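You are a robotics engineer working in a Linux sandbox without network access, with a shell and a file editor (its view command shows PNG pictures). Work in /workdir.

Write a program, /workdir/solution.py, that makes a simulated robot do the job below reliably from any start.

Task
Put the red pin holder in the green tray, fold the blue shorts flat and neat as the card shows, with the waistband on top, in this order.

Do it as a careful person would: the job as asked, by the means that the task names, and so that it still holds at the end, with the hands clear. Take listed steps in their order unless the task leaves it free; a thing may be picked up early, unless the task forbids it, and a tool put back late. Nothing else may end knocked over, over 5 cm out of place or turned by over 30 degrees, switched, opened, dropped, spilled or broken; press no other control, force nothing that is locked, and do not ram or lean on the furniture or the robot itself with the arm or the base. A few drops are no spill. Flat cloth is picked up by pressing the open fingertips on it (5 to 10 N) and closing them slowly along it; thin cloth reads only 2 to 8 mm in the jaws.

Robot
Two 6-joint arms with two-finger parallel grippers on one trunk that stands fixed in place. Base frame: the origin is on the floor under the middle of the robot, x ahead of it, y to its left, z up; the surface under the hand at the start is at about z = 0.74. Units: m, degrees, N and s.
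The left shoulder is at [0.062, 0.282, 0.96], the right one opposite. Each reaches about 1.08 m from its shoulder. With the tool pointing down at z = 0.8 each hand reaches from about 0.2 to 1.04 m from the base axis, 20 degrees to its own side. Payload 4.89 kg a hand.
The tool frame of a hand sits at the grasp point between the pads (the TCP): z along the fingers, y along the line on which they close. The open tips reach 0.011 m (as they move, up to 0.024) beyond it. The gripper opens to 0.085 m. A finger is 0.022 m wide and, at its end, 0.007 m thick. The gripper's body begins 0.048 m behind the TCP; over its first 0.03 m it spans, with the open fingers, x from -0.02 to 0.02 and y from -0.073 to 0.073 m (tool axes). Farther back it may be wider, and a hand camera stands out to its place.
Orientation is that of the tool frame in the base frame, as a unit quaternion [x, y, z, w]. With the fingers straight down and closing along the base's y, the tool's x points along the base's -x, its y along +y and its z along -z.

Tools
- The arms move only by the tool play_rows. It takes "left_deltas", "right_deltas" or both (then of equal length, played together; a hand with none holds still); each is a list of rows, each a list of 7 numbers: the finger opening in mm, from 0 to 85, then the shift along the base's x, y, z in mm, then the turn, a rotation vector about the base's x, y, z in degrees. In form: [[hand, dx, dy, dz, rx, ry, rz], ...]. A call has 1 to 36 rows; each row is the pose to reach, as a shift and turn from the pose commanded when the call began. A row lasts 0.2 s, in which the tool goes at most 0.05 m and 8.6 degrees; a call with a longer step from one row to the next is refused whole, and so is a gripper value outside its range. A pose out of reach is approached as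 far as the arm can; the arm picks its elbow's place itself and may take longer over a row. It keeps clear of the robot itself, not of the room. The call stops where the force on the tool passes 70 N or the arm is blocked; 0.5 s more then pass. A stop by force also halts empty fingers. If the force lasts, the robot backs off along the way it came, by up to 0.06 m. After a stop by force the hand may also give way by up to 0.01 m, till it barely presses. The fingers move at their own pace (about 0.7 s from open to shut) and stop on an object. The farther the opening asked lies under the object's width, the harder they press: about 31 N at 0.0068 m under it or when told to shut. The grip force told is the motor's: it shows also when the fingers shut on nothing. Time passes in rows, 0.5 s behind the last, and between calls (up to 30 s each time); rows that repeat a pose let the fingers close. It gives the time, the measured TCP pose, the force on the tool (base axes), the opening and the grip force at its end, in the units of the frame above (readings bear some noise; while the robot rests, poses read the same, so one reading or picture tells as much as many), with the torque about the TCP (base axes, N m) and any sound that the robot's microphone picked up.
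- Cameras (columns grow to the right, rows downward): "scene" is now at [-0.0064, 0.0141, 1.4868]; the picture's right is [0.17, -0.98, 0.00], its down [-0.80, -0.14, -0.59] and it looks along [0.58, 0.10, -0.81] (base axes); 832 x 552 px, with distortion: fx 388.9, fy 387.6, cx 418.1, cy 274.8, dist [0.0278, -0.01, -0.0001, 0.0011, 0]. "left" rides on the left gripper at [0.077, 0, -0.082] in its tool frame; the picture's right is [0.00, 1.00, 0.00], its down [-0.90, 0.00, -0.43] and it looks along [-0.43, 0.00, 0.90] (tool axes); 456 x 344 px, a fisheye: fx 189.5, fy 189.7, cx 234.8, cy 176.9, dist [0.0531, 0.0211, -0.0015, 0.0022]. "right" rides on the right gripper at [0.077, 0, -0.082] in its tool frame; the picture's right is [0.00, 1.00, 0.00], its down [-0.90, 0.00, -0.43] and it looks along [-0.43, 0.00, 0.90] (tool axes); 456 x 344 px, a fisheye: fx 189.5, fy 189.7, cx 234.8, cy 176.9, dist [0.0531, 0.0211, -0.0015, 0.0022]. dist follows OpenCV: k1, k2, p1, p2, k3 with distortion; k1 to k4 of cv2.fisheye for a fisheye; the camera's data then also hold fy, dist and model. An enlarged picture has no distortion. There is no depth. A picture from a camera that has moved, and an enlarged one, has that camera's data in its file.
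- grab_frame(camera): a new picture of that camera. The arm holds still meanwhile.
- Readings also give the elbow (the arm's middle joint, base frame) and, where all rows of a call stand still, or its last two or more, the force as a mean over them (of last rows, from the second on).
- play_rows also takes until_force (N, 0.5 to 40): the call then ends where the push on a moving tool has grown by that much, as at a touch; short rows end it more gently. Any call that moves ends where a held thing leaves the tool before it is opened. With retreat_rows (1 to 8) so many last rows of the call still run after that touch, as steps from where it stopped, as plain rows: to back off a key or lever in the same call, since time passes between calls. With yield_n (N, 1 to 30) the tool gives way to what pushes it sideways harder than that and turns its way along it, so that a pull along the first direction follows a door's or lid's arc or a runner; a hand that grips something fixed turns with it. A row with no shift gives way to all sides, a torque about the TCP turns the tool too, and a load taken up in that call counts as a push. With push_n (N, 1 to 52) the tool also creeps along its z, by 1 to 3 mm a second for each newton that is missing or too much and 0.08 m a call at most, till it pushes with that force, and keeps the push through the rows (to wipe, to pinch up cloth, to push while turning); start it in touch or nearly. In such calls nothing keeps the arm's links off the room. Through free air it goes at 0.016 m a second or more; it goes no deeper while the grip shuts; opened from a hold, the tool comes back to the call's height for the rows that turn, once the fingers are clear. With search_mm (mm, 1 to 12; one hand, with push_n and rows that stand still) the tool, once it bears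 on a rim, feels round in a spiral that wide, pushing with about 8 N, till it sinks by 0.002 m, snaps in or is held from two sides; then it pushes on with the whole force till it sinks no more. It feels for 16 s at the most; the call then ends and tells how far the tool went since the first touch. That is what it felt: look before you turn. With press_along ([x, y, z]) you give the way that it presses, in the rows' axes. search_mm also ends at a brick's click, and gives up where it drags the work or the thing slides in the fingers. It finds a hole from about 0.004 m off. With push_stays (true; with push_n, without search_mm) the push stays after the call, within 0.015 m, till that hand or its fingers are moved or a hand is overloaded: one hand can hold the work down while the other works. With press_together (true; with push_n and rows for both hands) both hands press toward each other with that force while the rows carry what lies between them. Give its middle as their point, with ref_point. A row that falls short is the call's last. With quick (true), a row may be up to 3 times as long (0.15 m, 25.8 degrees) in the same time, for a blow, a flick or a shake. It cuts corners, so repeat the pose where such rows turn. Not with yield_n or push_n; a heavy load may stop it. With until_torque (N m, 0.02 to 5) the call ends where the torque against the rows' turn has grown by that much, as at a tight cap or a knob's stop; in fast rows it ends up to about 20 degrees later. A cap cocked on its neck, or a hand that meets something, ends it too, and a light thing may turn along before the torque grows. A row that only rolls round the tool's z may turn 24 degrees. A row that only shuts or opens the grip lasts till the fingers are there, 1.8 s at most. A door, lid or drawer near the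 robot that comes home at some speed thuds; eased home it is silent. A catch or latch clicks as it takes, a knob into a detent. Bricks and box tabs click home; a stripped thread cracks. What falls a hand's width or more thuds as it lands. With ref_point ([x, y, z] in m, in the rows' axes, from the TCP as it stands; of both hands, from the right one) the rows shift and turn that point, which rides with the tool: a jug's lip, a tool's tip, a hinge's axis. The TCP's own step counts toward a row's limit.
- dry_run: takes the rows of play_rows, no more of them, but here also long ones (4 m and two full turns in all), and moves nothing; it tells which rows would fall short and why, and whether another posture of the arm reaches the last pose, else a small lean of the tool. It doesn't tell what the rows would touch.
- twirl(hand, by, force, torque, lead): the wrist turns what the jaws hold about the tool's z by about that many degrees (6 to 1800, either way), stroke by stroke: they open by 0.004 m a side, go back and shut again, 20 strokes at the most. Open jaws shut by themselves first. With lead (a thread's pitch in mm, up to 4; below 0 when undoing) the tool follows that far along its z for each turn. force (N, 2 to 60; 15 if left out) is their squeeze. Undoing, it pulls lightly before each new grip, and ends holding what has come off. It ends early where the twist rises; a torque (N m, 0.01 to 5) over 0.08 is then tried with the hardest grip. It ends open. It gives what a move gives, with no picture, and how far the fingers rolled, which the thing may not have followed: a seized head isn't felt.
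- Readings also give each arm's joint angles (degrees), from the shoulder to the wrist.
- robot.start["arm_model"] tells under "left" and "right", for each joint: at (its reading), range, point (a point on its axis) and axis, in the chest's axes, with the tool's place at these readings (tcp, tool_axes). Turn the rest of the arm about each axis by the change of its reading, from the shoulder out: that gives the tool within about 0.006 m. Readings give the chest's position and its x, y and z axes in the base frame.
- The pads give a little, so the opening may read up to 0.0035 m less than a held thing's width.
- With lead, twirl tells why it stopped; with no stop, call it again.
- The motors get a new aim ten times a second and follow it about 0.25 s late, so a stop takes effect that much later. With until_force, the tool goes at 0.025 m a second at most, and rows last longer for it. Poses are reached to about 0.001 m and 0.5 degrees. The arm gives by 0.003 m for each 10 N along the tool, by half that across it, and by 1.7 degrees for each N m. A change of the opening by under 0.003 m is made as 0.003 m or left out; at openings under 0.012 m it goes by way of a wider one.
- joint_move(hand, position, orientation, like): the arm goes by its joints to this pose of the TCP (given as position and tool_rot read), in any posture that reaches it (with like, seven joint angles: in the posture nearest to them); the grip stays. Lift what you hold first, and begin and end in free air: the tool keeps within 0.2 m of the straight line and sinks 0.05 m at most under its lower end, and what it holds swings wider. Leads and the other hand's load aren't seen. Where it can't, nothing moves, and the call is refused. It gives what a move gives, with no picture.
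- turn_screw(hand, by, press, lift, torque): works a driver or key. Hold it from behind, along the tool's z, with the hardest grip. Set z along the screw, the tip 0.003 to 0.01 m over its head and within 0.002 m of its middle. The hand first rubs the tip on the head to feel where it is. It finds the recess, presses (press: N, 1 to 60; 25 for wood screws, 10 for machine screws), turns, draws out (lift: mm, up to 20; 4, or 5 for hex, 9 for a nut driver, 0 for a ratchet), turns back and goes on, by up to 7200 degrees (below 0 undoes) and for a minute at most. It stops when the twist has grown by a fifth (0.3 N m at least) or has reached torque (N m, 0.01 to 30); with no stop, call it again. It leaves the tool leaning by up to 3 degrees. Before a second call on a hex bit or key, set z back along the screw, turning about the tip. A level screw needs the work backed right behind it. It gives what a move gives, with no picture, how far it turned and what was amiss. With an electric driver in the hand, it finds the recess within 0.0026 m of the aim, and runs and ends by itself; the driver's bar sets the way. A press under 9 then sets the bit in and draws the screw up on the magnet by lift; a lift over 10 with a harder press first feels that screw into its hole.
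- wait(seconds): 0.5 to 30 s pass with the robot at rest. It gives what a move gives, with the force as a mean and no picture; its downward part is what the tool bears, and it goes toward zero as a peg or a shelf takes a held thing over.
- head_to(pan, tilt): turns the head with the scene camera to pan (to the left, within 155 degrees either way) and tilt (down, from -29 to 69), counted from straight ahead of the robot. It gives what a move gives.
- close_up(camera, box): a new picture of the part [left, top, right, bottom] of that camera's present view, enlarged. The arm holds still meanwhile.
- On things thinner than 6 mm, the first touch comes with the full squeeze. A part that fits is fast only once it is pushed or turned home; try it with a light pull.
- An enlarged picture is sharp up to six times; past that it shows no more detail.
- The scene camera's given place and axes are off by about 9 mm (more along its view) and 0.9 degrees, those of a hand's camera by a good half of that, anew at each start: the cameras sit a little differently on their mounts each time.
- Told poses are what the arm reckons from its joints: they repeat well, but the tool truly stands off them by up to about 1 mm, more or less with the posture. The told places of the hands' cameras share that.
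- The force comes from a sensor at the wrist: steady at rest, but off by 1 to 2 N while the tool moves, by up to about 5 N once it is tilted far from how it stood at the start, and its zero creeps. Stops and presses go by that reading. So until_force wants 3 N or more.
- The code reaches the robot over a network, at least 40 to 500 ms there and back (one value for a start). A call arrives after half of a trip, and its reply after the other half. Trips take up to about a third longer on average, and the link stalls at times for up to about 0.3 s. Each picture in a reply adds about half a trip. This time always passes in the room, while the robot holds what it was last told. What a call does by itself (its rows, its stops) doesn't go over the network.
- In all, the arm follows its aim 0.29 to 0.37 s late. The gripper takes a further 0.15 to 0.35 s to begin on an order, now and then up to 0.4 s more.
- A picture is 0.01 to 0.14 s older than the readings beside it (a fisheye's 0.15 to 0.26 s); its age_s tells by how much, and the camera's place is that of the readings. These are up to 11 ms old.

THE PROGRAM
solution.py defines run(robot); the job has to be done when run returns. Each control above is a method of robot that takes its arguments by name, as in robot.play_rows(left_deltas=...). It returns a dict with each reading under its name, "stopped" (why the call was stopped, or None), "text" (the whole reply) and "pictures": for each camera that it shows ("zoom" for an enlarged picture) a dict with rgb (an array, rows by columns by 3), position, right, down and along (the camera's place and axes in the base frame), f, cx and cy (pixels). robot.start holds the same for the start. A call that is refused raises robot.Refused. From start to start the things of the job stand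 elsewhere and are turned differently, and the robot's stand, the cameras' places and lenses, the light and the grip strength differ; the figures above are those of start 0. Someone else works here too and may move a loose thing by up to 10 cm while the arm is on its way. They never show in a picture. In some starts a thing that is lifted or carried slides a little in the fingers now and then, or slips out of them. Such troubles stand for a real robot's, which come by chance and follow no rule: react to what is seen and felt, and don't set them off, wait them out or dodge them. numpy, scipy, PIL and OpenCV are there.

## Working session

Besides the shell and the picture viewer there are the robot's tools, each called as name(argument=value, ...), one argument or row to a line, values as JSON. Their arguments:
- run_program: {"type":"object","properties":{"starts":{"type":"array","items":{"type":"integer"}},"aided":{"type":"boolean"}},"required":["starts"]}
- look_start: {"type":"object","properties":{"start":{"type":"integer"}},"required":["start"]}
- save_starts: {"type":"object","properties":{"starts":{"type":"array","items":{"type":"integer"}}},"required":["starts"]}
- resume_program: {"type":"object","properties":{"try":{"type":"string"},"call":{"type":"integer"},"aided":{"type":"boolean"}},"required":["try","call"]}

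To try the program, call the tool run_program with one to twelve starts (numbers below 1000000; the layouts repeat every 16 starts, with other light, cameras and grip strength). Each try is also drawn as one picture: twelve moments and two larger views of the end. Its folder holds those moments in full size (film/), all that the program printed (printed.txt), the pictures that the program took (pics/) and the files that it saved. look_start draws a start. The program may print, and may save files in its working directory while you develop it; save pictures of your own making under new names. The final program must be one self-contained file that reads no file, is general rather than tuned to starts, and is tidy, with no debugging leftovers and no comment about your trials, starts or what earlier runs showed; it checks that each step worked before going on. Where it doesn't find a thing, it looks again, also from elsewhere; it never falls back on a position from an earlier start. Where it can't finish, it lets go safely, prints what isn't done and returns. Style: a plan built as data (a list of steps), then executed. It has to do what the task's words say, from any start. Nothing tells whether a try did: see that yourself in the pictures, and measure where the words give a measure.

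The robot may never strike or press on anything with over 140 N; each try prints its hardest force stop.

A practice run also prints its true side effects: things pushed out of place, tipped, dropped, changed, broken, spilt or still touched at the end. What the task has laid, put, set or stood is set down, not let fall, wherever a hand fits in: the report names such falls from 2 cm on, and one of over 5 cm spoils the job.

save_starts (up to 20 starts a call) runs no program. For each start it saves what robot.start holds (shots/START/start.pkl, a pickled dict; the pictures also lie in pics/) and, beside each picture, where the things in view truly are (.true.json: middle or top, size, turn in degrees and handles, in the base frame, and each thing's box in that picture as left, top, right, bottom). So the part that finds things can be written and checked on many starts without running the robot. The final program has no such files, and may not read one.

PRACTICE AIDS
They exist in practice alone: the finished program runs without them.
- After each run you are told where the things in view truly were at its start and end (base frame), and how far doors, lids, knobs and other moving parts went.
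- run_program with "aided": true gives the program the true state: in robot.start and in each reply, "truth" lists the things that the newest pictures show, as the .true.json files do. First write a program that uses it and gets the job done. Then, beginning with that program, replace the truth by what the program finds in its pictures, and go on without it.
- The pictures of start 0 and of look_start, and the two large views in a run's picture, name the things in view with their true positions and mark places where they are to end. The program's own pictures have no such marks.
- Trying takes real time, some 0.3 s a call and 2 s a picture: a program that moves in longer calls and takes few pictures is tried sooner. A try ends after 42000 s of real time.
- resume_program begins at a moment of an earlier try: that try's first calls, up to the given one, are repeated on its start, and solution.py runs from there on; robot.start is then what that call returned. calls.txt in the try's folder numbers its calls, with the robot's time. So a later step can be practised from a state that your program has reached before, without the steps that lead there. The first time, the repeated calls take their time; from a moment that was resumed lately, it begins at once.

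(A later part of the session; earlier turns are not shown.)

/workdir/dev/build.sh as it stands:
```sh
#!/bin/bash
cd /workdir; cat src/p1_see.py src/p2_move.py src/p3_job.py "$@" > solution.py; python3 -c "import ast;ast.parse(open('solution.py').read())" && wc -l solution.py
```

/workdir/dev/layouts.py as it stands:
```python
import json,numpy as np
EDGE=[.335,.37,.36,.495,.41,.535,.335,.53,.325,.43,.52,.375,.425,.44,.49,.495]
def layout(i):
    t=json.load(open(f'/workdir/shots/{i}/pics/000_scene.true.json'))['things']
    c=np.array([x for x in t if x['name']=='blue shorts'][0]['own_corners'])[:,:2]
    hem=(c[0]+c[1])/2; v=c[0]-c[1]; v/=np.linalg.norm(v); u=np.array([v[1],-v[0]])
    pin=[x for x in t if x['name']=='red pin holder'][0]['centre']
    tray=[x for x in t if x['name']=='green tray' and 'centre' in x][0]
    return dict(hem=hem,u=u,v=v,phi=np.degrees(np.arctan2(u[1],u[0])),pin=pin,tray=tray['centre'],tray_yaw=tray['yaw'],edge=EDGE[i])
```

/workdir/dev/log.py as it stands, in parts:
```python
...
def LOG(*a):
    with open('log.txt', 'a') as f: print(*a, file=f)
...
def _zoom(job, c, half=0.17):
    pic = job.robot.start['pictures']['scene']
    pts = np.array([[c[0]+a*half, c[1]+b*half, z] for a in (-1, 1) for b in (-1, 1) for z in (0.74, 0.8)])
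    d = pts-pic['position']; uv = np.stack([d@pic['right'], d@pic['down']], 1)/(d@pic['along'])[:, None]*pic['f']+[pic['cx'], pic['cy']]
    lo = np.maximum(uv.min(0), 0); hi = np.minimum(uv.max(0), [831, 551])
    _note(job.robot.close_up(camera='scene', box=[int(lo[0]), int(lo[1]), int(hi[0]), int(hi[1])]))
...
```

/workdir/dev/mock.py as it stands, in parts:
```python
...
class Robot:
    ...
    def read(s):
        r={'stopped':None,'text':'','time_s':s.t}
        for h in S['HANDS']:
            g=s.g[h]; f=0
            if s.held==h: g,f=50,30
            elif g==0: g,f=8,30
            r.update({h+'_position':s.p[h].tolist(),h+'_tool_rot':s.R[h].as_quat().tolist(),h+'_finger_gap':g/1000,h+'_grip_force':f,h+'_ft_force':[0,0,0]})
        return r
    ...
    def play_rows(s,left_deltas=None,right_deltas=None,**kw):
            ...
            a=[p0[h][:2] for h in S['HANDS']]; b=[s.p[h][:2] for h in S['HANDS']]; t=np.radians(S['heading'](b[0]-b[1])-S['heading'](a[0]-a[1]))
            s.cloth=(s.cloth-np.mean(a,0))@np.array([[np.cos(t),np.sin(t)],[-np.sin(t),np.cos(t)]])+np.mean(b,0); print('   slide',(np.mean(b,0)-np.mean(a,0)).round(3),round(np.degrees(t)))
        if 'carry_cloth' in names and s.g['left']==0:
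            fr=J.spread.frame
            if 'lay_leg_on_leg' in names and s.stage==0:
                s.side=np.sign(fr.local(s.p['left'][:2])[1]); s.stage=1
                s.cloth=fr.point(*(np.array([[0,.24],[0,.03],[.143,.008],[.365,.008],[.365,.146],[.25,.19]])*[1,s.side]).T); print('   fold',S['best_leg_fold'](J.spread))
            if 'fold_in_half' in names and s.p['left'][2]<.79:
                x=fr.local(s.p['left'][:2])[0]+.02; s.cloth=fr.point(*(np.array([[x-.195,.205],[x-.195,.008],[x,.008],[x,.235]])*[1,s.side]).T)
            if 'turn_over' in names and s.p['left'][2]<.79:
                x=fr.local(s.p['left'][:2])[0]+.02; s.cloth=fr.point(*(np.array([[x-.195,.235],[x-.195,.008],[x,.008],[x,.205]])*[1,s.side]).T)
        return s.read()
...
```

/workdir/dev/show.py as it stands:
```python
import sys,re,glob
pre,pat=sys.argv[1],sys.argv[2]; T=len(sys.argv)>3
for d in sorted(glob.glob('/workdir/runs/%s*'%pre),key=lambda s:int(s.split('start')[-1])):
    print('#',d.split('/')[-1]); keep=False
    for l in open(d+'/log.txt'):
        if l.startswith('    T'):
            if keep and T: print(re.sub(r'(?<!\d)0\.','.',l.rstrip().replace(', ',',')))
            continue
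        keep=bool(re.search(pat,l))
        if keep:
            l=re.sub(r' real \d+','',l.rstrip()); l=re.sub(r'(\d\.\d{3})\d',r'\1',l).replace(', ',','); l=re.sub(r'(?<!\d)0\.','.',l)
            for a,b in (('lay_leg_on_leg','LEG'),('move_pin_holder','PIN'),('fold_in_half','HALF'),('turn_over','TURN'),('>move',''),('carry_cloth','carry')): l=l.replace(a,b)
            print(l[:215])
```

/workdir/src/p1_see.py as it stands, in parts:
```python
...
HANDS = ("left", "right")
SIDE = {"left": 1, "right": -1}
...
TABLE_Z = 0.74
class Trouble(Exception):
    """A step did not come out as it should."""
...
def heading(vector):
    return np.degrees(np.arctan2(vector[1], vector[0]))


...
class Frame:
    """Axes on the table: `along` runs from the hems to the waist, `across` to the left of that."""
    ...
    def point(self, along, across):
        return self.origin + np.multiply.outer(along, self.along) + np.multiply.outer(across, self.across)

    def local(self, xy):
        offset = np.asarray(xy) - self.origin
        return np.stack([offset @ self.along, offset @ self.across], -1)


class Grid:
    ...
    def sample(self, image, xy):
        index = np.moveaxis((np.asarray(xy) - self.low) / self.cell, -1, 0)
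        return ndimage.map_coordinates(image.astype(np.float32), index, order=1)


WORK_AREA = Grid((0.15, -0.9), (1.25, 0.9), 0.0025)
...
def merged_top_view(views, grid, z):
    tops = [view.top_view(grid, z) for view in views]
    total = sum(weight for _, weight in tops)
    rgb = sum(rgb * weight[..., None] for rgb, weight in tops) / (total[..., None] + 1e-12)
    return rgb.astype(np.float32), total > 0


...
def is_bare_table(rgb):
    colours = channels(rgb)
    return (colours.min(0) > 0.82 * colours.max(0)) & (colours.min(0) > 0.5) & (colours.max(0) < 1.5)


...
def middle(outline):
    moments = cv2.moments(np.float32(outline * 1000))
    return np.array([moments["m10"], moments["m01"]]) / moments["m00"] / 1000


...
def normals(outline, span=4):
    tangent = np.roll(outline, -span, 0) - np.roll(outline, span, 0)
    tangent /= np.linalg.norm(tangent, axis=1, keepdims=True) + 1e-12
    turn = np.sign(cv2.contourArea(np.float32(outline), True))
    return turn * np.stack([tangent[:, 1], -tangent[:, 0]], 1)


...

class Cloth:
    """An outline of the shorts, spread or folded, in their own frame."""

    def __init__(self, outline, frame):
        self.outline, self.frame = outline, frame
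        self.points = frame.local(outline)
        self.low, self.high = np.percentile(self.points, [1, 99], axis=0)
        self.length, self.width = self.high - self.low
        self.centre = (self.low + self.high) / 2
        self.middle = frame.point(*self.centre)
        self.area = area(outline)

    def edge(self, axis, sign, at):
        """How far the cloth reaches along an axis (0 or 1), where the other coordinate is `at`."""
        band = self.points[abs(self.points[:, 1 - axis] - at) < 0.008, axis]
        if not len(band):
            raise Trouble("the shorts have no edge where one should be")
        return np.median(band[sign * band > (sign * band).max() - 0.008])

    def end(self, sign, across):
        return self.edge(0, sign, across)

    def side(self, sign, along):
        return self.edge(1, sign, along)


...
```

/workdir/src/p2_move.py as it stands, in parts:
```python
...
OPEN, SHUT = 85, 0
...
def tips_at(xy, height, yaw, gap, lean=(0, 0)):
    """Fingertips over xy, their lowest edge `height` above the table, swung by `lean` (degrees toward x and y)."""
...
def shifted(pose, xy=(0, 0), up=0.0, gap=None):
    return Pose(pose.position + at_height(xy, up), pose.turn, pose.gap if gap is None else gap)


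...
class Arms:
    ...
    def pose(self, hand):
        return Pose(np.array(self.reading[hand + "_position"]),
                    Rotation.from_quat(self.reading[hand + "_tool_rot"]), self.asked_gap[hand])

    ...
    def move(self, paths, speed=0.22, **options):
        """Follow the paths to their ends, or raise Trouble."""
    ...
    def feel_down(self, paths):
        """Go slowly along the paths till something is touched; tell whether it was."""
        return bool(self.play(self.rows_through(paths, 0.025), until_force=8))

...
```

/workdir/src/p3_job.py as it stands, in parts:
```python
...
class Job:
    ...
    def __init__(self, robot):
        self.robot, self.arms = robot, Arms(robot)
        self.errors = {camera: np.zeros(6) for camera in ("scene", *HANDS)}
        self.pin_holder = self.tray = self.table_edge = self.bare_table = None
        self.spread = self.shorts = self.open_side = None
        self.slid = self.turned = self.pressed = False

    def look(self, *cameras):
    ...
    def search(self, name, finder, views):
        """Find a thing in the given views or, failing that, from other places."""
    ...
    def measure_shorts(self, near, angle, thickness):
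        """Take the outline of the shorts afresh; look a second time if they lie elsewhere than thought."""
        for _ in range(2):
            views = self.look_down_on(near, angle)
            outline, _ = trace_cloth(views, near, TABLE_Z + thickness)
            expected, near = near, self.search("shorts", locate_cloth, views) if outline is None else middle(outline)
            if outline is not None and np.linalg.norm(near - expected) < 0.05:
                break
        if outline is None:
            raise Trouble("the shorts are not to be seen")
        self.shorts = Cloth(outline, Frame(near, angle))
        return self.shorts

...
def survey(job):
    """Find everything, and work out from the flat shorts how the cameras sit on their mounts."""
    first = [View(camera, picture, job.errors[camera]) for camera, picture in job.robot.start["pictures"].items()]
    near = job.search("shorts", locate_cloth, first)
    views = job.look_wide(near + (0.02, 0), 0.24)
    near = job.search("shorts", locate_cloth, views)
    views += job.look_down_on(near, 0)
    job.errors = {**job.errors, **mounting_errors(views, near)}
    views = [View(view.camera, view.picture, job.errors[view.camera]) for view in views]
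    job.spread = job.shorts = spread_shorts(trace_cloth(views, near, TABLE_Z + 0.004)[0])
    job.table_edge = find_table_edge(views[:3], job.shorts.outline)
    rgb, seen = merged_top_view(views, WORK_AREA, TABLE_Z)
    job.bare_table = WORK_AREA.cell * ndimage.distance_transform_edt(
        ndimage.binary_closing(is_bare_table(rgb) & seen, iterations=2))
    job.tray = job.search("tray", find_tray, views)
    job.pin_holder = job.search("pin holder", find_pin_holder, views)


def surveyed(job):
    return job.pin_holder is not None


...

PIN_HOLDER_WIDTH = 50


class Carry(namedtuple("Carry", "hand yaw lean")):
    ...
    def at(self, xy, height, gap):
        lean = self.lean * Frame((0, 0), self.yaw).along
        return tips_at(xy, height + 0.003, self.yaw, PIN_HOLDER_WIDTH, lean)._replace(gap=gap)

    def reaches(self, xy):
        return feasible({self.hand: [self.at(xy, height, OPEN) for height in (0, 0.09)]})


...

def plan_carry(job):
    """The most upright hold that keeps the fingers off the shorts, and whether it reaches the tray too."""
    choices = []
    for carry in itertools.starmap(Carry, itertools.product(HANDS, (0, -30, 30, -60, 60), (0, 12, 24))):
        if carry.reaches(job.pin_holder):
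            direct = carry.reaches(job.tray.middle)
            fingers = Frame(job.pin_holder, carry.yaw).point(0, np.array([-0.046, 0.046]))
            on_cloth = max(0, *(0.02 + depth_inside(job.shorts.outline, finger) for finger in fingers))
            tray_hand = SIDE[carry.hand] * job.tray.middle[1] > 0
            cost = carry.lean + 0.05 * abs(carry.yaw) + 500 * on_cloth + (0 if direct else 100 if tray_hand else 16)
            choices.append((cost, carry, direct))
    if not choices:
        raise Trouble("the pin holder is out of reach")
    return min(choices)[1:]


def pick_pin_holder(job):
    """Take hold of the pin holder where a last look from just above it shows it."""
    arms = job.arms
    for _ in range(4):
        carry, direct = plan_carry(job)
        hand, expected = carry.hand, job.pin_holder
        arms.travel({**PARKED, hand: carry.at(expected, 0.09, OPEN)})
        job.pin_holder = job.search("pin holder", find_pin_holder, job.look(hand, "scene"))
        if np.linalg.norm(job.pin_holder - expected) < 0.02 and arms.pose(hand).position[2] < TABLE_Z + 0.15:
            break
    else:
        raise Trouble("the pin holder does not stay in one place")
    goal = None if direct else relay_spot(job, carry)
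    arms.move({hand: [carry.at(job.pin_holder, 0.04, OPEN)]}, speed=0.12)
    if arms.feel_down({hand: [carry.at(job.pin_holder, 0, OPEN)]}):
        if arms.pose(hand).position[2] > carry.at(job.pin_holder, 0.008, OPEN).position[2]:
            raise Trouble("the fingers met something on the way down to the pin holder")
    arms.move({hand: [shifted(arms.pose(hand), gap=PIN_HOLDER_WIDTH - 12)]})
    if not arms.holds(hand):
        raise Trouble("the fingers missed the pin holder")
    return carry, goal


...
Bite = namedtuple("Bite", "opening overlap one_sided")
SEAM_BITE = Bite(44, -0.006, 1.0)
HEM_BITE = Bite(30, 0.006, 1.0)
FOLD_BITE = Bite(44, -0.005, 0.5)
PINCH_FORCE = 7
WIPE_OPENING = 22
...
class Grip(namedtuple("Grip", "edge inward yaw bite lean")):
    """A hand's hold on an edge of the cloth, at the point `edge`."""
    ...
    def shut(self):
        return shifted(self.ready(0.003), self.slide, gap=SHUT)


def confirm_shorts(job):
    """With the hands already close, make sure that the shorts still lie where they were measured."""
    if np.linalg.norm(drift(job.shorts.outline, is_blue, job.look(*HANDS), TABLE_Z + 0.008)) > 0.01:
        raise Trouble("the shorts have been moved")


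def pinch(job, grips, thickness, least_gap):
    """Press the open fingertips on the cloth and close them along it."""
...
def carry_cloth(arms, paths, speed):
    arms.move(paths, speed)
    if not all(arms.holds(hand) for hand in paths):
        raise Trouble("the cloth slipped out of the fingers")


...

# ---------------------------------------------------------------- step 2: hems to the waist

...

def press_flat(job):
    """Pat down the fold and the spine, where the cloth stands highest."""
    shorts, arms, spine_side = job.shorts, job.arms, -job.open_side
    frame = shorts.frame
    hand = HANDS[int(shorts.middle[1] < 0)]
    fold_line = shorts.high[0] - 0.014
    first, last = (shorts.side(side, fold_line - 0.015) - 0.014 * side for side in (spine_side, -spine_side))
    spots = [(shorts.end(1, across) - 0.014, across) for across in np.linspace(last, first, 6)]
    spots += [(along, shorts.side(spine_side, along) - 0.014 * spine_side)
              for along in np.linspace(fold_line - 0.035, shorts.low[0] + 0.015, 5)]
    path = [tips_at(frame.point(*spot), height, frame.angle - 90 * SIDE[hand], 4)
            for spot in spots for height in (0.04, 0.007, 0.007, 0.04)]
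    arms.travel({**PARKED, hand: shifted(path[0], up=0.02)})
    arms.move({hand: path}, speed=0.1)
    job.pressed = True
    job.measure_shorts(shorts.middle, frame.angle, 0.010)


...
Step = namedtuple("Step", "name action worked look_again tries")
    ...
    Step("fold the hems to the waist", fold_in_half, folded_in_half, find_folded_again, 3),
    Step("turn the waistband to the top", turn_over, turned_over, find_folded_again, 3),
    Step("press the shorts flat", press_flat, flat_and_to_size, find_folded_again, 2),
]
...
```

```bash
cd /workdir; cp src/p3_job.py dev/p3_literal_backup.py; python3 - <<'EOF'
s=open('src/p3_job.py').read()

# ---- survey: the pin holder's own place counts as bare
old=s[s.index("    rgb, seen = merged_top_view(views, WORK_AREA, TABLE_Z)\n    job.bare_table"):s.index("def surveyed")]
new='''    rgb, seen = merged_top_view(views, WORK_AREA, TABLE_Z)
    job.tray = job.search("tray", find_tray, views)
    job.pin_holder = job.search("pin holder", find_pin_holder, views)
    bare = is_bare_table(rgb) & seen | (np.linalg.norm(WORK_AREA.xy - job.pin_holder, axis=-1) < 0.04)
    job.bare_table = WORK_AREA.cell * ndimage.distance_transform_edt(ndimage.binary_closing(bare, iterations=2))


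'''
s=s.replace(old,new)
s=s.replace("        self.spread = self.shorts = self.open_side = None\n","        self.spread = self.shorts = self.open_side = None\n        self.blocked_yaws = []\n")
old=s[s.index("def plan_carry"):s.index("def pick_pin_holder")]
new='''def plan_carry(job):
    """The most upright hold that leaves the fingers room, and whether it reaches the tray too."""
    choices = []
    for carry in itertools.starmap(Carry, itertools.product(HANDS, range(-90, 91, 15), (0, 12, 24))):
        if carry.reaches(job.pin_holder):
            direct = carry.reaches(job.tray.middle)
            fingers = Frame(job.pin_holder, carry.yaw).point(0, np.array([-0.052, -0.042, 0.042, 0.052]))
            cramped = np.maximum(0, 0.025 - WORK_AREA.sample(job.bare_table, fingers)).sum()
            blocked = sum(abs(carry.yaw - yaw) < 30 for yaw in job.blocked_yaws)
            tray_hand = SIDE[carry.hand] * job.tray.middle[1] > 0
            handing_on = 0 if direct else 100 if tray_hand else 16
            choices.append((carry.lean + 0.05 * abs(carry.yaw) + 500 * cramped + 30 * blocked + handing_on,
                            carry, direct))
    if not choices:
        raise Trouble("the pin holder is out of reach")
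    return min(choices)[1:]


'''
s=s.replace(old,new)
old=s[s.index("    arms.move({hand: [carry.at(job.pin_holder, 0.04, OPEN)]}"):s.index("    arms.move({hand: [shifted(arms.pose(hand), gap=PIN_HOLDER_WIDTH - 12)]})")]
new='''    arms.move({hand: [carry.at(job.pin_holder, 0.045, PIN_OPENING)]}, speed=0.12)
    if arms.feel_down({hand: [carry.at(job.pin_holder, 0, PIN_OPENING)]}):
        if arms.pose(hand).position[2] > carry.at(job.pin_holder, 0.008, OPEN).position[2]:
            job.blocked_yaws.append(carry.yaw)
            raise Trouble("the fingers met something on the way down to the pin holder")
'''
s=s.replace(old,new)
s=s.replace("PIN_HOLDER_WIDTH = 50\n","PIN_HOLDER_WIDTH = 50\nPIN_OPENING = 74\n")
s=s.replace("TABLE_Z + 0.008)) > 0.01:","TABLE_Z + 0.008)) > 0.02:")
s=s.replace('''HEM_BITE = Bite(30, 0.006, 1.0)
FOLD_BITE = Bite(44, -0.005, 0.5)
''','''RIDGE_BITE = Bite(50, -0.025, 0.0)
''')

old=s[s.index("# ---------------------------------------------------------------- step 2"):s.index("def press_flat")]
new='''# ---------------------------------------------------------------- steps 2 and 3: hems to the waist, waistband on top

RIDGE_INSET = 0.02
RIDGE_AHEAD = 0.0
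LIFT = [(0.0, 0.03), (0.0, 0.10), (0.02, 0.19)]                         # ahead and up
LAY_OVER = [(0.11, 0.19), (0.05, 0.145), (-0.07, 0.05), (-0.12, 0.011)]


def fold_in_half(job):
    """Lift the shorts by their middle till the hems hang at the waist, then lay them over with the waistband on top."""
    shorts, frame = job.shorts, job.shorts.frame
    waist = shorts.side(-job.open_side, shorts.high[0] - 0.03) + 0.07 * job.open_side
    line = (shorts.end(1, waist) + shorts.end(-1, waist + 0.05 * job.open_side)) / 2 + RIDGE_AHEAD
    grips = {hand: Grip(frame.point(line, shorts.side(side, line) - side * RIDGE_INSET), frame.along,
                        frame.angle - 90 * side, RIDGE_BITE, (0, 0)) for hand, side in SIDE.items()}
    lifts, lays = ({hand: [shifted(grip.shut(), ahead * frame.along, up) for ahead, up in way]
                    for hand, grip in grips.items()} for way in (LIFT, LAY_OVER))
    pinch(job, grips, 0.012, least_gap=2.5)
    carry_cloth(job.arms, lifts, 0.12)
    carry_cloth(job.arms, lays, 0.12)
    job.arms.move({hand: wipe_off(path[-1], -frame.along) for hand, path in lays.items()}, speed=0.07)
    job.measure_shorts(frame.point(line - 0.05, shorts.centre[1]), frame.angle, 0.012)


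def folded_in_half(job):
    return job.shorts.length < 0.26 and job.shorts.width < 0.28


'''
s=s.replace(old,new)
old=s[s.index("    fold_line = shorts.high[0] - 0.014"):s.index("    path = [tips_at(frame.point(*spot)")]
new='''    fold_line = shorts.low[0] + 0.014
    first, last = (shorts.side(side, fold_line + 0.015) - 0.014 * side for side in (spine_side, -spine_side))
    spots = [(shorts.end(-1, across) + 0.014, across) for across in np.linspace(last, first, 6)]
    spots += [(along, shorts.side(spine_side, along) - 0.014 * spine_side)
              for along in np.linspace(fold_line + 0.035, shorts.high[0] - 0.025, 5)]
'''
s=s.replace(old,new)
s=s.replace('''    Step("turn the waistband to the top", turn_over, turned_over, find_folded_again, 3),\n''','')
s=s.replace("        self.slid = self.turned = self.pressed = False","        self.slid = self.pressed = False")
s=s.replace("        self.shorts = Cloth(outline, Frame(near, angle))\n","        self.shorts = Cloth(outline, Frame(near, square_angle(outline, angle)))\n")
open('src/p3_job.py','w').write(s)

s=open('src/p1_see.py').read()
s=s.replace('''class Cloth:
''','''def square_angle(outline, angle):
    """The direction, near the given one, in which the two ends of the cloth face."""
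    for spread in (20, 8):
        off = (heading(normals(outline, 12).T) - angle + 90) % 180 - 90
        angle += np.median(off[abs(off) < spread]) if (abs(off) < spread).any() else 0
    return angle


class Cloth:
''')
open('src/p1_see.py','w').write(s)

s=open('dev/mock.py').read()
s=s.replace('''                x=fr.local(s.p['left'][:2])[0]+.02; s.cloth=fr.point(*(np.array([[x-.195,.205],[x-.195,.008],[x,.008],[x,.235]])*[1,s.side]).T)''','''                x=fr.local(s.p['left'][:2])[0]-.025+.195; s.cloth=fr.point(*(np.array([[x-.195,.205],[x-.195,.008],[x,.008],[x,.235]])*[1,s.side]).T)''')
open('dev/mock.py','w').write(s)
EOF
cat > dev/v2.py <<'EOF'
_k = START % 16 % 12
_G, RIDGE_INSET, PINCH2 = list(itertools.product((40, 50, 60), (0.014, 0.022), (7, 10)))[_k]
RIDGE_BITE = Bite(_G, -_G / 2000, 0)
_W = _k % 3
LOG('variant G', _G, 'inset', RIDGE_INSET, 'force', PINCH2, 'wipe', _W)
LEG_LANDING = {"waist": 0.013, "hem": 0.011}
_wipe = wipe_off
def wipe_off(landing, outward):
    w = _wipe(landing, outward)
    if sys._getframe(1).f_code.co_name != 'leg_fold' or _W == 0: return w
    if _W == 1: return [w[0], shifted(w[0], 0.01 * outward, -0.004), shifted(w[1], up=-0.004), w[2]]
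    pats = [shifted(landing, d * outward, h, 4) for d in (0.008, 0.026) for h in (0.03, -0.008, -0.008, 0.03)]
    return w + pats + [shifted(pats[-1], up=0.015)]
_half = fold_in_half
def fold_in_half(job):
    global PINCH_FORCE
    PINCH_FORCE = PINCH2; _zoom(job, job.shorts.middle, 0.19); _half(job); _zoom(job, job.shorts.middle, 0.13)
PLAN = [s._replace(action=fold_in_half, tries=1) if s.action is _half else s for s in PLAN]
ZOOM_AFTER = ('carry_cloth',)
EOF
python3 dev/mock.py 2>&1 | grep -v "^layout\|slide\|fold (" | cut -c1-190; dev/build.sh dev/log.py dev/v2.py
```

```text
Done: the folded shorts are 0.230 m wide and 0.193 m long.
   sim 106 s, 31 calls, cpu 3.1 worst (0.039, ['move', 'travel', 'pick_pin_holder'], [0.6, -0.27, 0.85], [0.42, -0.64, 1.05]) x 0.401 0.597 edge 0.335 waist0 0.73
Done: the folded shorts are 0.229 m wide and 0.193 m long.
   sim 107 s, 31 calls, cpu 3.0 worst (0.009, ['move', 'move_pin_holder', 'carry_out'], [0.42, 0.64, 1.05], [0.68, 0.29, 0.86]) x 0.437 0.641 edge 0.37 waist0 0.768
Done: the folded shorts are 0.229 m wide and 0.192 m long.
   sim 131 s, 42 calls, cpu 3.7 worst (0.024, ['move', 'travel', 'pick_pin_holder'], [0.69, -0.21, 0.85], [0.42, -0.64, 1.05]) x 0.437 0.632 edge 0.36 waist0 0.862
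Done: the folded shorts are 0.230 m wide and 0.193 m long.
   sim 135 s, 42 calls, cpu 4.1 worst (0.012, ['move', 'travel', 'pinch'], [0.53, -0.26, 0.81], [0.86, -0.17, 0.81]) x 0.551 0.746 edge 0.495 waist0 0.921
Done: the folded shorts are 0.229 m wide and 0.193 m long.
   sim 116 s, 35 calls, cpu 3.4 worst (0.012, ['move', 'travel', 'pick_pin_holder'], [0.73, -0.26, 0.86], [0.42, -0.64, 1.05]) x 0.465 0.66 edge 0.41 waist0 0.89
Done: the folded shorts are 0.229 m wide and 0.192 m long.
   sim 131 s, 42 calls, cpu 4.6 worst (0.009, ['move', 'carry_cloth', 'lay_leg_on_leg'], [0.56, -0.28, 0.86], [0.89, -0.23, 0.82]) x 0.591 0.786 edge 0.535 waist0 0.954
Done: the folded shorts are 0.228 m wide and 0.195 m long.
   sim 105 s, 31 calls, cpu 3.6 worst (0.019, ['move', 'move_pin_holder', 'carry_out'], [0.42, 0.64, 1.05], [0.62, 0.33, 0.86]) x 0.382 0.597 edge 0.335 waist0 0.733
Done: the folded shorts are 0.229 m wide and 0.193 m long.
   sim 134 s, 42 calls, cpu 4.5 worst (0.001, ['move', 'carry_cloth', 'fold_in_half'], [0.84, 0.17, 0.95], [0.84, 0.01, 0.95]) x 0.586 0.781 edge 0.53 waist0 0.92
Done: the folded shorts are 0.230 m wide and 0.193 m long.
   sim 105 s, 31 calls, cpu 3.3 worst (0.045, ['move', 'carry_cloth', 'lay_leg_on_leg'], [0.42, -0.17, 0.9], [0.75, -0.15, 0.84]) x 0.445 0.655 edge 0.325 waist0 0.774
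Done: the folded shorts are 0.229 m wide and 0.193 m long.
   sim 117 s, 35 calls, cpu 3.8 worst (0.004, ['move', 'lay_leg_on_leg', 'carry_out'], [0.47, 0.21, 0.82], [0.79, 0.13, 0.82]) x 0.485 0.68 edge 0.43 waist0 0.898
Done: the folded shorts are 0.229 m wide and 0.193 m long.
   sim 135 s, 42 calls, cpu 4.6 worst (0.006, ['move', 'carry_cloth', 'fold_in_half'], [0.83, 0.17, 0.95], [0.83, 0.01, 0.95]) x 0.575 0.77 edge 0.52 waist0 1.007
Done: the folded shorts are 0.230 m wide and 0.193 m long.
   sim 131 s, 42 calls, cpu 4.4 worst (0.015, ['move', 'lay_leg_on_leg', 'carry_out'], [0.75, -0.17, 0.82], [0.42, -0.25, 0.82]) x 0.439 0.634 edge 0.375 waist0 0.822
Done: the folded shorts are 0.229 m wide and 0.194 m long.
   sim 132 s, 42 calls, cpu 4.4 worst (0.009, ['move', 'move_pin_holder', 'carry_out'], [0.42, 0.64, 1.05], [0.7, 0.22, 0.85]) x 0.48 0.676 edge 0.425 waist0 0.881
Done: the folded shorts are 0.229 m wide and 0.193 m long.
   sim 115 s, 35 calls, cpu 3.7 worst (0.015, ['move', 'lay_leg_on_leg', 'carry_out'], [0.8, -0.16, 0.82], [0.48, -0.24, 0.82]) x 0.495 0.69 edge 0.44 waist0 0.888
Done: the folded shorts are 0.229 m wide and 0.193 m long.
   sim 133 s, 42 calls, cpu 4.4 worst (0.013, ['move', 'travel', 'pinch'], [0.85, 0.19, 0.81], [0.53, 0.27, 0.81]) x 0.546 0.741 edge 0.49 waist0 0.934
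Done: the folded shorts are 0.230 m wide and 0.192 m long.
   sim 122 s, 38 calls, cpu 4.2 worst (0.011, ['move', 'travel', 'pinch'], [0.87, 0.29, 0.81], [0.53, 0.35, 0.81]) x 0.566 0.769 edge 0.495 waist0 0.894
1108 solution.py
```

run_program(
  starts=[32,33,34,35,36,37,38,39,40,41,42,59],
  aided=true,
)

```text
start 32: the program ran to its end; ended at 133 s after 60 calls; force stops 0; side effects: none; picture: runs/011_start32/film.png
truly, at the start (base frame, m): red pin holder middle [0.605, -0.266, 0.758], turned -45.0 degrees; green tray top [0.486, 0.463, 0.744], turned -79.0 degrees; blue shorts middle [0.547, 0.08, 0.743], its own corners (two of the hem, then the upper outer ends) [[0.366, 0.32, 0.748], [0.365, -0.16, 0.748], [0.729, -0.068, 0.748], [0.729, 0.224, 0.752]], the middle of its top edge [0.73, 0.08, 0.742], 100% lying open; green tray middle [0.486, 0.463, 0.752], turned -79.0 degrees; paper bag pack middle [0.935, -0.31, 0.755], turned -88.0 degrees; folding card middle [0.881, 0.085, 0.873], turned -89.0 degrees
truly, at the end (base frame, m): red pin holder middle [0.489, 0.459, 0.762], turned -45.0 degrees; green tray top [0.486, 0.463, 0.744], turned -79.0 degrees; blue shorts middle [0.464, -0.034, 0.749], its own corners (two of the hem, then the upper outer ends) [[0.516, -0.149, 0.741], [0.573, -0.141, 0.745], [0.557, -0.077, 0.746], [0.555, -0.076, 0.771]], the middle of its top edge [0.559, 0.056, 0.759], 32% lying open; green tray middle [0.486, 0.463, 0.752], turned -79.0 degrees
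Done: the folded shorts are 0.227 m wide and 0.209 m long.
real 1440 s

start 33: the program ran to its end; ended at 114 s after 64 calls; force stops 0; side effects: none; picture: runs/011_start33/film.png
truly, at the start (base frame, m): red pin holder middle [0.81, -0.385, 0.758], turned 114.0 degrees; green tray top [0.689, 0.296, 0.744], turned -57.0 degrees; blue shorts middle [0.584, -0.073, 0.743], its own corners (two of the hem, then the upper outer ends) [[0.414, 0.175, 0.748], [0.392, -0.304, 0.748], [0.759, -0.229, 0.748], [0.773, 0.063, 0.752]], the middle of its top edge [0.767, -0.082, 0.742], 100% lying open; green tray middle [0.689, 0.296, 0.752], turned -57.0 degrees
truly, at the end (base frame, m): red pin holder middle [0.693, 0.294, 0.762], turned 115.0 degrees; green tray top [0.689, 0.296, 0.744], turned -57.0 degrees; blue shorts middle [0.569, 0.032, 0.751], its own corners (two of the hem, then the upper outer ends) [[0.532, 0.01, 0.741], [0.638, 0.181, 0.748], [0.628, 0.096, 0.779], [0.689, -0.016, 0.746]], the middle of its top edge [0.633, -0.027, 0.777], 38% lying open
Not done (it did not come out as it should): fold the hems to the waist; press the shorts flat
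real 1183 s

start 34: the program ran to its end; ended at 155 s after 77 calls; force stops 0; side effects: none; picture: runs/011_start34/film.png
truly, at the start (base frame, m): red pin holder middle [0.71, -0.298, 0.758], turned 135.0 degrees; green tray top [0.666, 0.484, 0.744], turned -55.0 degrees; blue shorts middle [0.678, 0.059, 0.743], its own corners (two of the hem, then the upper outer ends) [[0.492, 0.295, 0.748], [0.502, -0.185, 0.748], [0.864, -0.085, 0.748], [0.857, 0.207, 0.752]], the middle of its top edge [0.861, 0.063, 0.742], 100% lying open; green tray middle [0.666, 0.484, 0.752], turned -55.0 degrees
truly, at the end (base frame, m): red pin holder middle [0.669, 0.485, 0.762], turned 135.0 degrees; green tray top [0.666, 0.484, 0.744], turned -55.0 degrees; blue shorts middle [0.52, -0.054, 0.75], its own corners (two of the hem, then the upper outer ends) [[0.584, -0.171, 0.742], [0.612, -0.161, 0.741], [0.611, -0.096, 0.758], [0.593, -0.104, 0.772]], the middle of its top edge [0.606, 0.028, 0.767], 30% lying open; green tray middle [0.666, 0.484, 0.752], turned -55.0 degrees
Done: the folded shorts are 0.228 m wide and 0.206 m long.
real 1500 s

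start 35: the program ran to its end; ended at 123 s after 70 calls; force stops 0; side effects: none; picture: runs/011_start35/film.png
truly, at the start (base frame, m): red pin holder middle [0.834, -0.552, 0.758], turned -67.0 degrees; green tray top [0.759, 0.307, 0.744], turned -115.0 degrees; blue shorts middle [0.737, -0.089, 0.743], its own corners (two of the hem, then the upper outer ends) [[0.569, 0.16, 0.748], [0.543, -0.318, 0.748], [0.91, -0.245, 0.753], [0.924, 0.045, 0.758]], the middle of its top edge [0.918, -0.099, 0.749], 100% lying open; green tray middle [0.759, 0.307, 0.752], turned -115.0 degrees
truly, at the end (base frame, m): red pin holder middle [0.761, 0.307, 0.762], turned -68.0 degrees; green tray top [0.759, 0.307, 0.744], turned -115.0 degrees; blue shorts middle [0.652, 0.026, 0.752], its own corners (two of the hem, then the upper outer ends) [[0.602, 0.029, 0.741], [0.722, 0.18, 0.742], [0.705, 0.111, 0.78], [0.771, -0.041, 0.746]], the middle of its top edge [0.717, -0.019, 0.782], 37% lying open
Not done (it did not come out as it should): fold the hems to the waist; press the shorts flat
real 1139 s

start 36: the program ran to its end; ended at 120 s after 66 calls; force stops 0; side effects: none; picture: runs/011_start36/film.png
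truly, at the start (base frame, m): red pin holder middle [0.735, -0.261, 0.758], turned -48.0 degrees; green tray top [0.76, 0.371, 0.744], turned -115.0 degrees; blue shorts middle [0.701, 0.002, 0.743], its own corners (two of the hem, then the upper outer ends) [[0.578, 0.276, 0.748], [0.471, -0.192, 0.748], [0.846, -0.182, 0.748], [0.911, 0.103, 0.751]], the middle of its top edge [0.88, -0.038, 0.742], 100% lying open; green tray middle [0.76, 0.371, 0.752], turned -115.0 degrees
truly, at the end (base frame, m): red pin holder middle [0.765, 0.371, 0.762], turned -49.0 degrees; green tray top [0.76, 0.371, 0.744], turned -115.0 degrees; blue shorts middle [0.545, -0.077, 0.749], its own corners (two of the hem, then the upper outer ends) [[0.615, -0.185, 0.741], [0.643, -0.195, 0.748], [0.646, -0.105, 0.748], [0.629, -0.111, 0.767]], the middle of its top edge [0.632, 0.022, 0.76], 32% lying open
Done: the folded shorts are 0.232 m wide and 0.197 m long.
real 1331 s

start 37: the program ran to its end; ended at 154 s after 77 calls; force stops 0; side effects: none; picture: runs/011_start37/film.png
truly, at the start (base frame, m): red pin holder middle [0.879, -0.487, 0.758], turned -41.0 degrees; green tray top [0.83, 0.261, 0.744], turned -107.0 degrees; blue shorts middle [0.77, -0.152, 0.743], its own corners (two of the hem, then the upper outer ends) [[0.572, 0.074, 0.748], [0.607, -0.405, 0.748], [0.963, -0.286, 0.748], [0.941, 0.005, 0.752]], the middle of its top edge [0.953, -0.139, 0.742], 100% lying open; green tray middle [0.83, 0.261, 0.752], turned -107.0 degrees
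truly, at the end (base frame, m): red pin holder middle [0.835, 0.263, 0.762], turned -42.0 degrees; green tray top [0.83, 0.261, 0.744], turned -107.0 degrees; blue shorts middle [0.651, 0.001, 0.749], its own corners (two of the hem, then the upper outer ends) [[0.753, 0.118, 0.745], [0.723, 0.133, 0.745], [0.741, 0.038, 0.771], [0.751, 0.022, 0.752]], the middle of its top edge [0.738, -0.098, 0.76], 32% lying open
Done: the folded shorts are 0.240 m wide and 0.199 m long.
real 1403 s

start 38: the program ran to its end; ended at 119 s after 60 calls; force stops 0; side effects: none; picture: runs/011_start38/film.png
truly, at the start (base frame, m): red pin holder middle [0.709, -0.415, 0.758], turned 62.0 degrees; green tray top [0.629, 0.328, 0.744], turned -98.0 degrees; blue shorts middle [0.548, -0.04, 0.743], its own corners (two of the hem, then the upper outer ends) [[0.342, 0.179, 0.748], [0.394, -0.298, 0.748], [0.746, -0.167, 0.748], [0.713, 0.123, 0.752]], the middle of its top edge [0.73, -0.02, 0.742], 100% lying open; paper bag pack middle [0.935, -0.46, 0.755], turned -88.0 degrees; folding card middle [0.917, -0.087, 0.873], turned -81.0 degrees; green tray middle [0.629, 0.328, 0.752], turned -98.0 degrees
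truly, at the end (base frame, m): red pin holder middle [0.632, 0.326, 0.762], turned 62.0 degrees; green tray top [0.629, 0.328, 0.744], turned -98.0 degrees; blue shorts middle [0.443, 0.055, 0.749], its own corners (two of the hem, then the upper outer ends) [[0.535, 0.179, 0.747], [0.499, 0.188, 0.75], [0.532, 0.099, 0.774], [0.536, 0.098, 0.752]], the middle of its top edge [0.545, -0.039, 0.758], 31% lying open
Done: the folded shorts are 0.233 m wide and 0.198 m long.
real 1262 s

start 39: the program ran to its end; ended at 83 s after 53 calls; force stops 0; side effects: none; picture: runs/011_start39/film.png
truly, at the start (base frame, m): red pin holder middle [0.914, -0.33, 0.758], turned 86.0 degrees; green tray top [0.772, 0.423, 0.744], turned -61.0 degrees; blue shorts middle [0.736, -0.026, 0.743], its own corners (two of the hem, then the upper outer ends) [[0.564, 0.221, 0.748], [0.546, -0.259, 0.748], [0.913, -0.18, 0.748], [0.923, 0.112, 0.752]], the middle of its top edge [0.919, -0.033, 0.742], 100% lying open; green tray middle [0.772, 0.423, 0.752], turned -61.0 degrees
truly, at the end (base frame, m): red pin holder middle [0.775, 0.423, 0.762], turned 85.0 degrees; green tray top [0.772, 0.423, 0.744], turned -61.0 degrees; blue shorts middle [0.742, 0.082, 0.746], its own corners (two of the hem, then the upper outer ends) [[0.567, 0.22, 0.742], [0.57, 0.215, 0.759], [0.916, 0.101, 0.769], [0.925, 0.108, 0.748]], the middle of its top edge [0.917, -0.029, 0.756], 51% lying open
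lay one leg on the other: the right hand fell short of its goal
Not done (the shorts do not lie spread out): lay one leg on the other; fold the hems to the waist; press the shorts flat
real 531 s

start 40: the program ran to its end; ended at 130 s after 60 calls; force stops 0; side effects: none; picture: runs/011_start40/film.png
truly, at the start (base frame, m): red pin holder middle [0.69, -0.43, 0.758], turned -101.0 degrees; green tray top [0.524, 0.309, 0.744], turned -98.0 degrees; blue shorts middle [0.589, -0.093, 0.743], its own corners (two of the hem, then the upper outer ends) [[0.425, 0.159, 0.748], [0.392, -0.32, 0.748], [0.761, -0.253, 0.748], [0.781, 0.038, 0.752]], the middle of its top edge [0.772, -0.106, 0.742], 100% lying open; green tray middle [0.524, 0.309, 0.752], turned -98.0 degrees; folding card middle [0.891, -0.136, 0.873], turned -99.0 degrees; paper bag pack middle [0.935, -0.51, 0.755], turned -88.0 degrees
truly, at the end (base frame, m): red pin holder middle [0.528, 0.308, 0.762], turned -100.0 degrees; green tray top [0.524, 0.309, 0.744], turned -98.0 degrees; blue shorts middle [0.5, 0.023, 0.749], its own corners (two of the hem, then the upper outer ends) [[0.606, 0.131, 0.752], [0.587, 0.136, 0.742], [0.589, 0.055, 0.768], [0.599, 0.05, 0.75]], the middle of its top edge [0.583, -0.084, 0.758], 31% lying open
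Done: the folded shorts are 0.226 m wide and 0.194 m long.
real 1392 s

start 41: the program ran to its end; ended at 126 s after 66 calls; force stops 0; side effects: none; picture: runs/011_start41/film.png
truly, at the start (base frame, m): red pin holder middle [0.812, -0.385, 0.758], turned -174.0 degrees; green tray top [0.618, 0.301, 0.744], turned -104.0 degrees; blue shorts middle [0.713, -0.059, 0.743], its own corners (two of the hem, then the upper outer ends) [[0.547, 0.192, 0.748], [0.518, -0.287, 0.748], [0.886, -0.217, 0.748], [0.904, 0.074, 0.751]], the middle of its top edge [0.896, -0.07, 0.742], 100% lying open; green tray middle [0.618, 0.301, 0.752], turned -104.0 degrees
truly, at the end (base frame, m): red pin holder middle [0.625, 0.302, 0.762], turned -173.0 degrees; green tray top [0.618, 0.301, 0.744], turned -104.0 degrees; blue shorts middle [0.546, 0.066, 0.749], its own corners (two of the hem, then the upper outer ends) [[0.648, 0.18, 0.747], [0.62, 0.188, 0.745], [0.636, 0.099, 0.775], [0.642, 0.098, 0.75]], the middle of its top edge [0.631, -0.041, 0.756], 32% lying open
Done: the folded shorts are 0.231 m wide and 0.197 m long.
real 1351 s

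start 42: the program ran to its end; ended at 99 s after 59 calls; force stops 0; side effects: none; picture: runs/011_start42/film.png
truly, at the start (base frame, m): red pin holder middle [0.933, -0.275, 0.758], turned -171.0 degrees; green tray top [0.823, 0.359, 0.744], turned -81.0 degrees; blue shorts middle [0.823, -0.012, 0.743], its own corners (two of the hem, then the upper outer ends) [[0.642, 0.228, 0.748], [0.642, -0.252, 0.748], [1.006, -0.16, 0.748], [1.005, 0.132, 0.752]], the middle of its top edge [1.006, -0.012, 0.742], 100% lying open; green tray middle [0.823, 0.359, 0.752], turned -81.0 degrees
truly, at the end (base frame, m): red pin holder middle [0.828, 0.36, 0.762], turned -170.0 degrees; green tray top [0.823, 0.359, 0.744], turned -81.0 degrees; blue shorts middle [0.735, 0.102, 0.746], its own corners (two of the hem, then the upper outer ends) [[0.559, 0.236, 0.742], [0.561, 0.234, 0.759], [0.91, 0.116, 0.771], [0.918, 0.125, 0.747]], the middle of its top edge [0.911, -0.008, 0.758], 51% lying open
lay one leg on the other: the right hand fell short of its goal
Not done (the shorts do not lie spread out): lay one leg on the other; fold the hems to the waist; press the shorts flat
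real 731 s

start 59: the program ran to its end; ended at 157 s after 87 calls; force stops 0; side effects: none; picture: runs/011_start59/film.png
truly, at the start (base frame, m): red pin holder middle [0.74, -0.312, 0.758], turned -28.0 degrees; green tray top [0.663, 0.395, 0.744], turned -53.0 degrees; blue shorts middle [0.638, 0.025, 0.743], its own corners (two of the hem, then the upper outer ends) [[0.432, 0.244, 0.748], [0.483, -0.233, 0.748], [0.835, -0.103, 0.748], [0.804, 0.188, 0.752]], the middle of its top edge [0.82, 0.044, 0.742], 100% lying open; green tray middle [0.663, 0.395, 0.752], turned -53.0 degrees
truly, at the end (base frame, m): red pin holder middle [0.667, 0.396, 0.762], turned -24.0 degrees; green tray top [0.663, 0.395, 0.744], turned -53.0 degrees; blue shorts middle [0.496, 0.116, 0.75], its own corners (two of the hem, then the upper outer ends) [[0.606, 0.23, 0.756], [0.565, 0.224, 0.741], [0.579, 0.136, 0.775], [0.581, 0.157, 0.757]], the middle of its top edge [0.582, 0.02, 0.747], 31% lying open
lay one leg on the other: the fingers did not catch the cloth
Done: the folded shorts are 0.219 m wide and 0.206 m long.
real 1520 s
```

```bash
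cd /workdir; python3 dev/res.py 011 | sed 's/true None//'; grep -h variant runs/011_*/log.txt | tr '\n' ';'; python3 dev/show.py 011 'fold_in_half>pinch t' | grep -v "g[456].\../.*g[456].\../" | cut -c1-150; ls runs/011_start32/pics | tr '\n' ' '
```

```text
32     lay   side-1 ang -0.7 hem( +3, +7) waist( -7, -2) z h 2,15 w 4,25 top 33 seen 231x375  t66
32     fold  side-1 ang +1.3 hem(-56, +7) waist( -3, -2) z h 5, 1 w 6,32 top 36 hem-waist -13 seen 228x205  t97
32     press side-1 ang +0.2 hem(-57, +8) waist( -2, -1) z h 5, 1 w 6,31 top 36 hem-waist -12 seen 227x209  t125
33     lay   side+1 ang -1.9 hem( +5, -6) waist( -3,-17) z h 2,21 w 8,30 top 30 seen 229x376  t79
33     fold  side+1 ang -2.4 hem(+99,+175) waist(-66,+109) z h 1, 8 w 6,39 top 42 hem-waist -76 seen 324x231  t108
34     lay   side-1 ang +0.0 hem( +7,+14) waist( -8, -0) z h 2, 8 w 4,19 top 23 seen 239x376  t94
34     fold  side-1 ang -1.2 hem(-28,+11) waist(-18, +6) z h 1, 2 w19,33 top 42 hem-waist  -3 seen 230x204  t120
34     press side-1 ang -0.6 hem(-28,+10) waist(-18, +8) z h 1, 2 w18,32 top 33 hem-waist  -3 seen 228x206  t148
35     lay   side+1 ang +0.6 hem( +3, -2) waist( -9, -5) z h 2,16 w 8,33 top 34 seen 230x375  t91
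35     fold  side+1 ang -1.9 hem(+115,+155) waist(-71,+150) z h 1, 2 w 6,40 top 48 hem-waist -78 seen 315x235  t117
36     lay   side-1 ang -0.0 hem( +1, -0) waist(-12, +2) z h 2,17 w 4,20 top 27 seen 235x379  t67
36     fold  side-1 ang +1.4 hem(-27,-10) waist(-17, +6) z h 8, 2 w 8,27 top 32 hem-waist -11 seen 230x195  t86
36     press side-1 ang +2.7 hem(-27,-11) waist(-17, +5) z h 8, 1 w 8,27 top 32 hem-waist -12 seen 232x197  t113
37     lay   side+1 ang -1.4 hem( +7,+15) waist( -8, +6) z h 2, 9 w 7,24 top 25 seen 238x373  t97
37     fold  side+1 ang -2.5 hem(-32,+13) waist(-12,+16) z h 5, 6 w12,31 top 32 hem-waist -12 seen 237x197  t120
37     press side+1 ang -3.4 hem(-31,+13) waist(-11,+15) z h 5, 5 w12,31 top 31 hem-waist -14 seen 240x199  t147
38     lay   side+1 ang +4.6 hem( +7, +6) waist( -5, +0) z h 2,15 w 7,27 top 27 seen 230x377  t62
38     fold  side+1 ang +3.7 hem(-35,+11) waist( -4, +2) z h 7,10 w12,34 top 34 hem-waist -12 seen 232x194  t85
38     press side+1 ang +4.5 hem(-35,+12) waist( -4, +1) z h 7,10 w12,34 top 34 hem-waist -10 seen 233x198  t112
40     lay   side+1 ang -5.2 hem( +4, +4) waist(-11, -1) z h 2,13 w 6,21 top 25 seen 231x376  t67
40     fold  side+1 ang -4.4 hem(-19, +4) waist(-12, +6) z h12, 2 w 9,28 top 34 hem-waist  -5 seen 225x194  t95
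40     press side+1 ang -5.0 hem(-19, +3) waist(-10, +4) z h12, 2 w10,28 top 28 hem-waist  -5 seen 226x194  t122
41     lay   side+1 ang -3.1 hem( +8,+10) waist( -4, +1) z h 2,13 w 7,27 top 27 seen 234x376  t70
41     fold  side+1 ang -3.8 hem(-28, +6) waist( -7, -0) z h 7, 5 w10,37 top 37 hem-waist -10 seen 230x194  t92
41     press side+1 ang -3.9 hem(-28, +6) waist( -6, +1) z h 7, 5 w10,35 top 35 hem-waist -11 seen 231x197  t119
59     lay   side+1 ang -1.9 hem( +3,-10) waist( +5,-21) z h 2,20 w 8,24 top 26 seen 222x377  t103
59     fold  side+1 ang -3.9 hem(-41, -9) waist( -2,-20) z h15, 1 w19,36 top 36 hem-waist  +2 seen 220x205  t124
59     press side+1 ang -3.4 hem(-41, -8) waist( -1,-21) z h16, 1 w17,35 top 35 hem-waist  +1 seen 219x206  t151
variant G 40 inset 0.014 force 7 wipe 0;variant G 40 inset 0.014 force 10 wipe 1;variant G 40 inset 0.022 force 7 wipe 2;variant G 40 inset 0.022 force 10 wipe 0;variant G 50 inset 0.014 force 7 wipe 1;variant G 50 inset 0.014 force 10 wipe 2;variant G 50 inset 0.022 force 7 wipe 0;variant G 50 inset 0.022 force 10 wipe 1;variant G 60 inset 0.014 force 7 wipe 2;variant G 60 inset 0.014 force 10 wipe 0;variant G 60 inset 0.022 force 7 wipe 1;variant G 60 inset 0.022 force 10 wipe 2;# 011_start32
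HALF>HALF>pinch t=83.3 | l [.554,.052,.769] F[-.7,-1.7,7.0] g8.5/10 | r [.553,-.122,.767] F[-1.6,1.4,9.0] g6.5/27
# 011_start33
HALF>HALF>pinch t=95.6 | l [.602,.150,.768] F[-1.6,.4,10.3] g6.8/5 | r [.597,-.018,.768] F[-.1,.9,10.0] g2.9/30
# 011_start34
HALF>HALF>pinch t=108.0 | l [.595,.022,.768] F[-1.2,-1.4,8.3] g7.5/7 | r [.594,-.134,.769] F[-1.6,1.5,7.7] g6.7/24
# 011_start35
HALF>HALF>pinch t=104.9 | l [.687,.145,.768] F[-.7,.3,10.1] g6.8/5 | r [.689,-.006,.768] F[-1.3,.5,10.3] g6.8/6
# 011_start36
HALF>HALF>pinch t=74.6 | l [.638,.005,.770] F[1.3,-.9,7.6] g7.6/19 | r [.638,-.168,.767] F[-2.5,-1.0,8.2] g8.8/31
# 011_start37
HALF>HALF>pinch t=106.8 | l [.744,.088,.767] F[-2.5,-.6,10.1] g7.9/16 | r [.741,-.083,.769] F[-.6,1.7,10.3] g7.6/18
# 011_start38
HALF>HALF>pinch t=72.6 | l [.534,.143,.769] F[-1.6,-1.6,6.4] g7.9/20 | r [.547,-.009,.770] F[-.7,3.6,7.1] g8.3/22
# 011_start39
# 011_start40
HALF>HALF>pinch t=82.2 | l [.609,.101,.767] F[-1.1,.0,6.7] g7.6/42 | r [.594,-.069,.769] F[.9,-.7,6.9] g6.7/34
# 011_start41
HALF>HALF>pinch t=80.3 | l [.648,.148,.768] F[.2,-.7,9.9] g7.5/18 | r [.639,-.025,.771] F[-.1,1.0,10.7] g7.5/19
# 011_start42
# 011_start59
HALF>HALF>pinch t=113.0 | l [.600,.188,.768] F[-2.4,.7,10.2] g8.8/33 | r [.596,.044,.770] F[.0,1.2,10.1] g7.6/33
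000_left.json 000_left.png 000_right.json 000_right.png 000_scene.json 000_scene.png 003_scene.json 003_scene.png 004_left.json 004_left.png 005_right.json 005_right.png 007_left.json 007_left.png 008_right.json 008_right.png 012_left.json 012_left.png 013_scene.json 013_scene.png 020_left.json 020_left.png 021_scene.json 021_scene.png 025_left.json 025_left.png 026_scene.json 026_scene.png 028_left.json 028_left.png 030_right.json 030_right.png 033_left.json 033_left.png 034_right.json 034_right.png 040_zoom.json 040_zoom.png 044_left.json 044_left.png 045_right.json 045_right.png 046_zoom.json 046_zoom.png 048_left.json 048_left.png 049_right.json 049_right.png 055_zoom.json 055_zoom.png 058_zoom.json 058_zoom.png 062_left.json 062_left.png 063_right.json 063_right.png 064_zoom.json 064_zoom.png 074_left.json 074_left.png 075_right.json 075_right.png 079_zoom.json 079_zoom.png 
```

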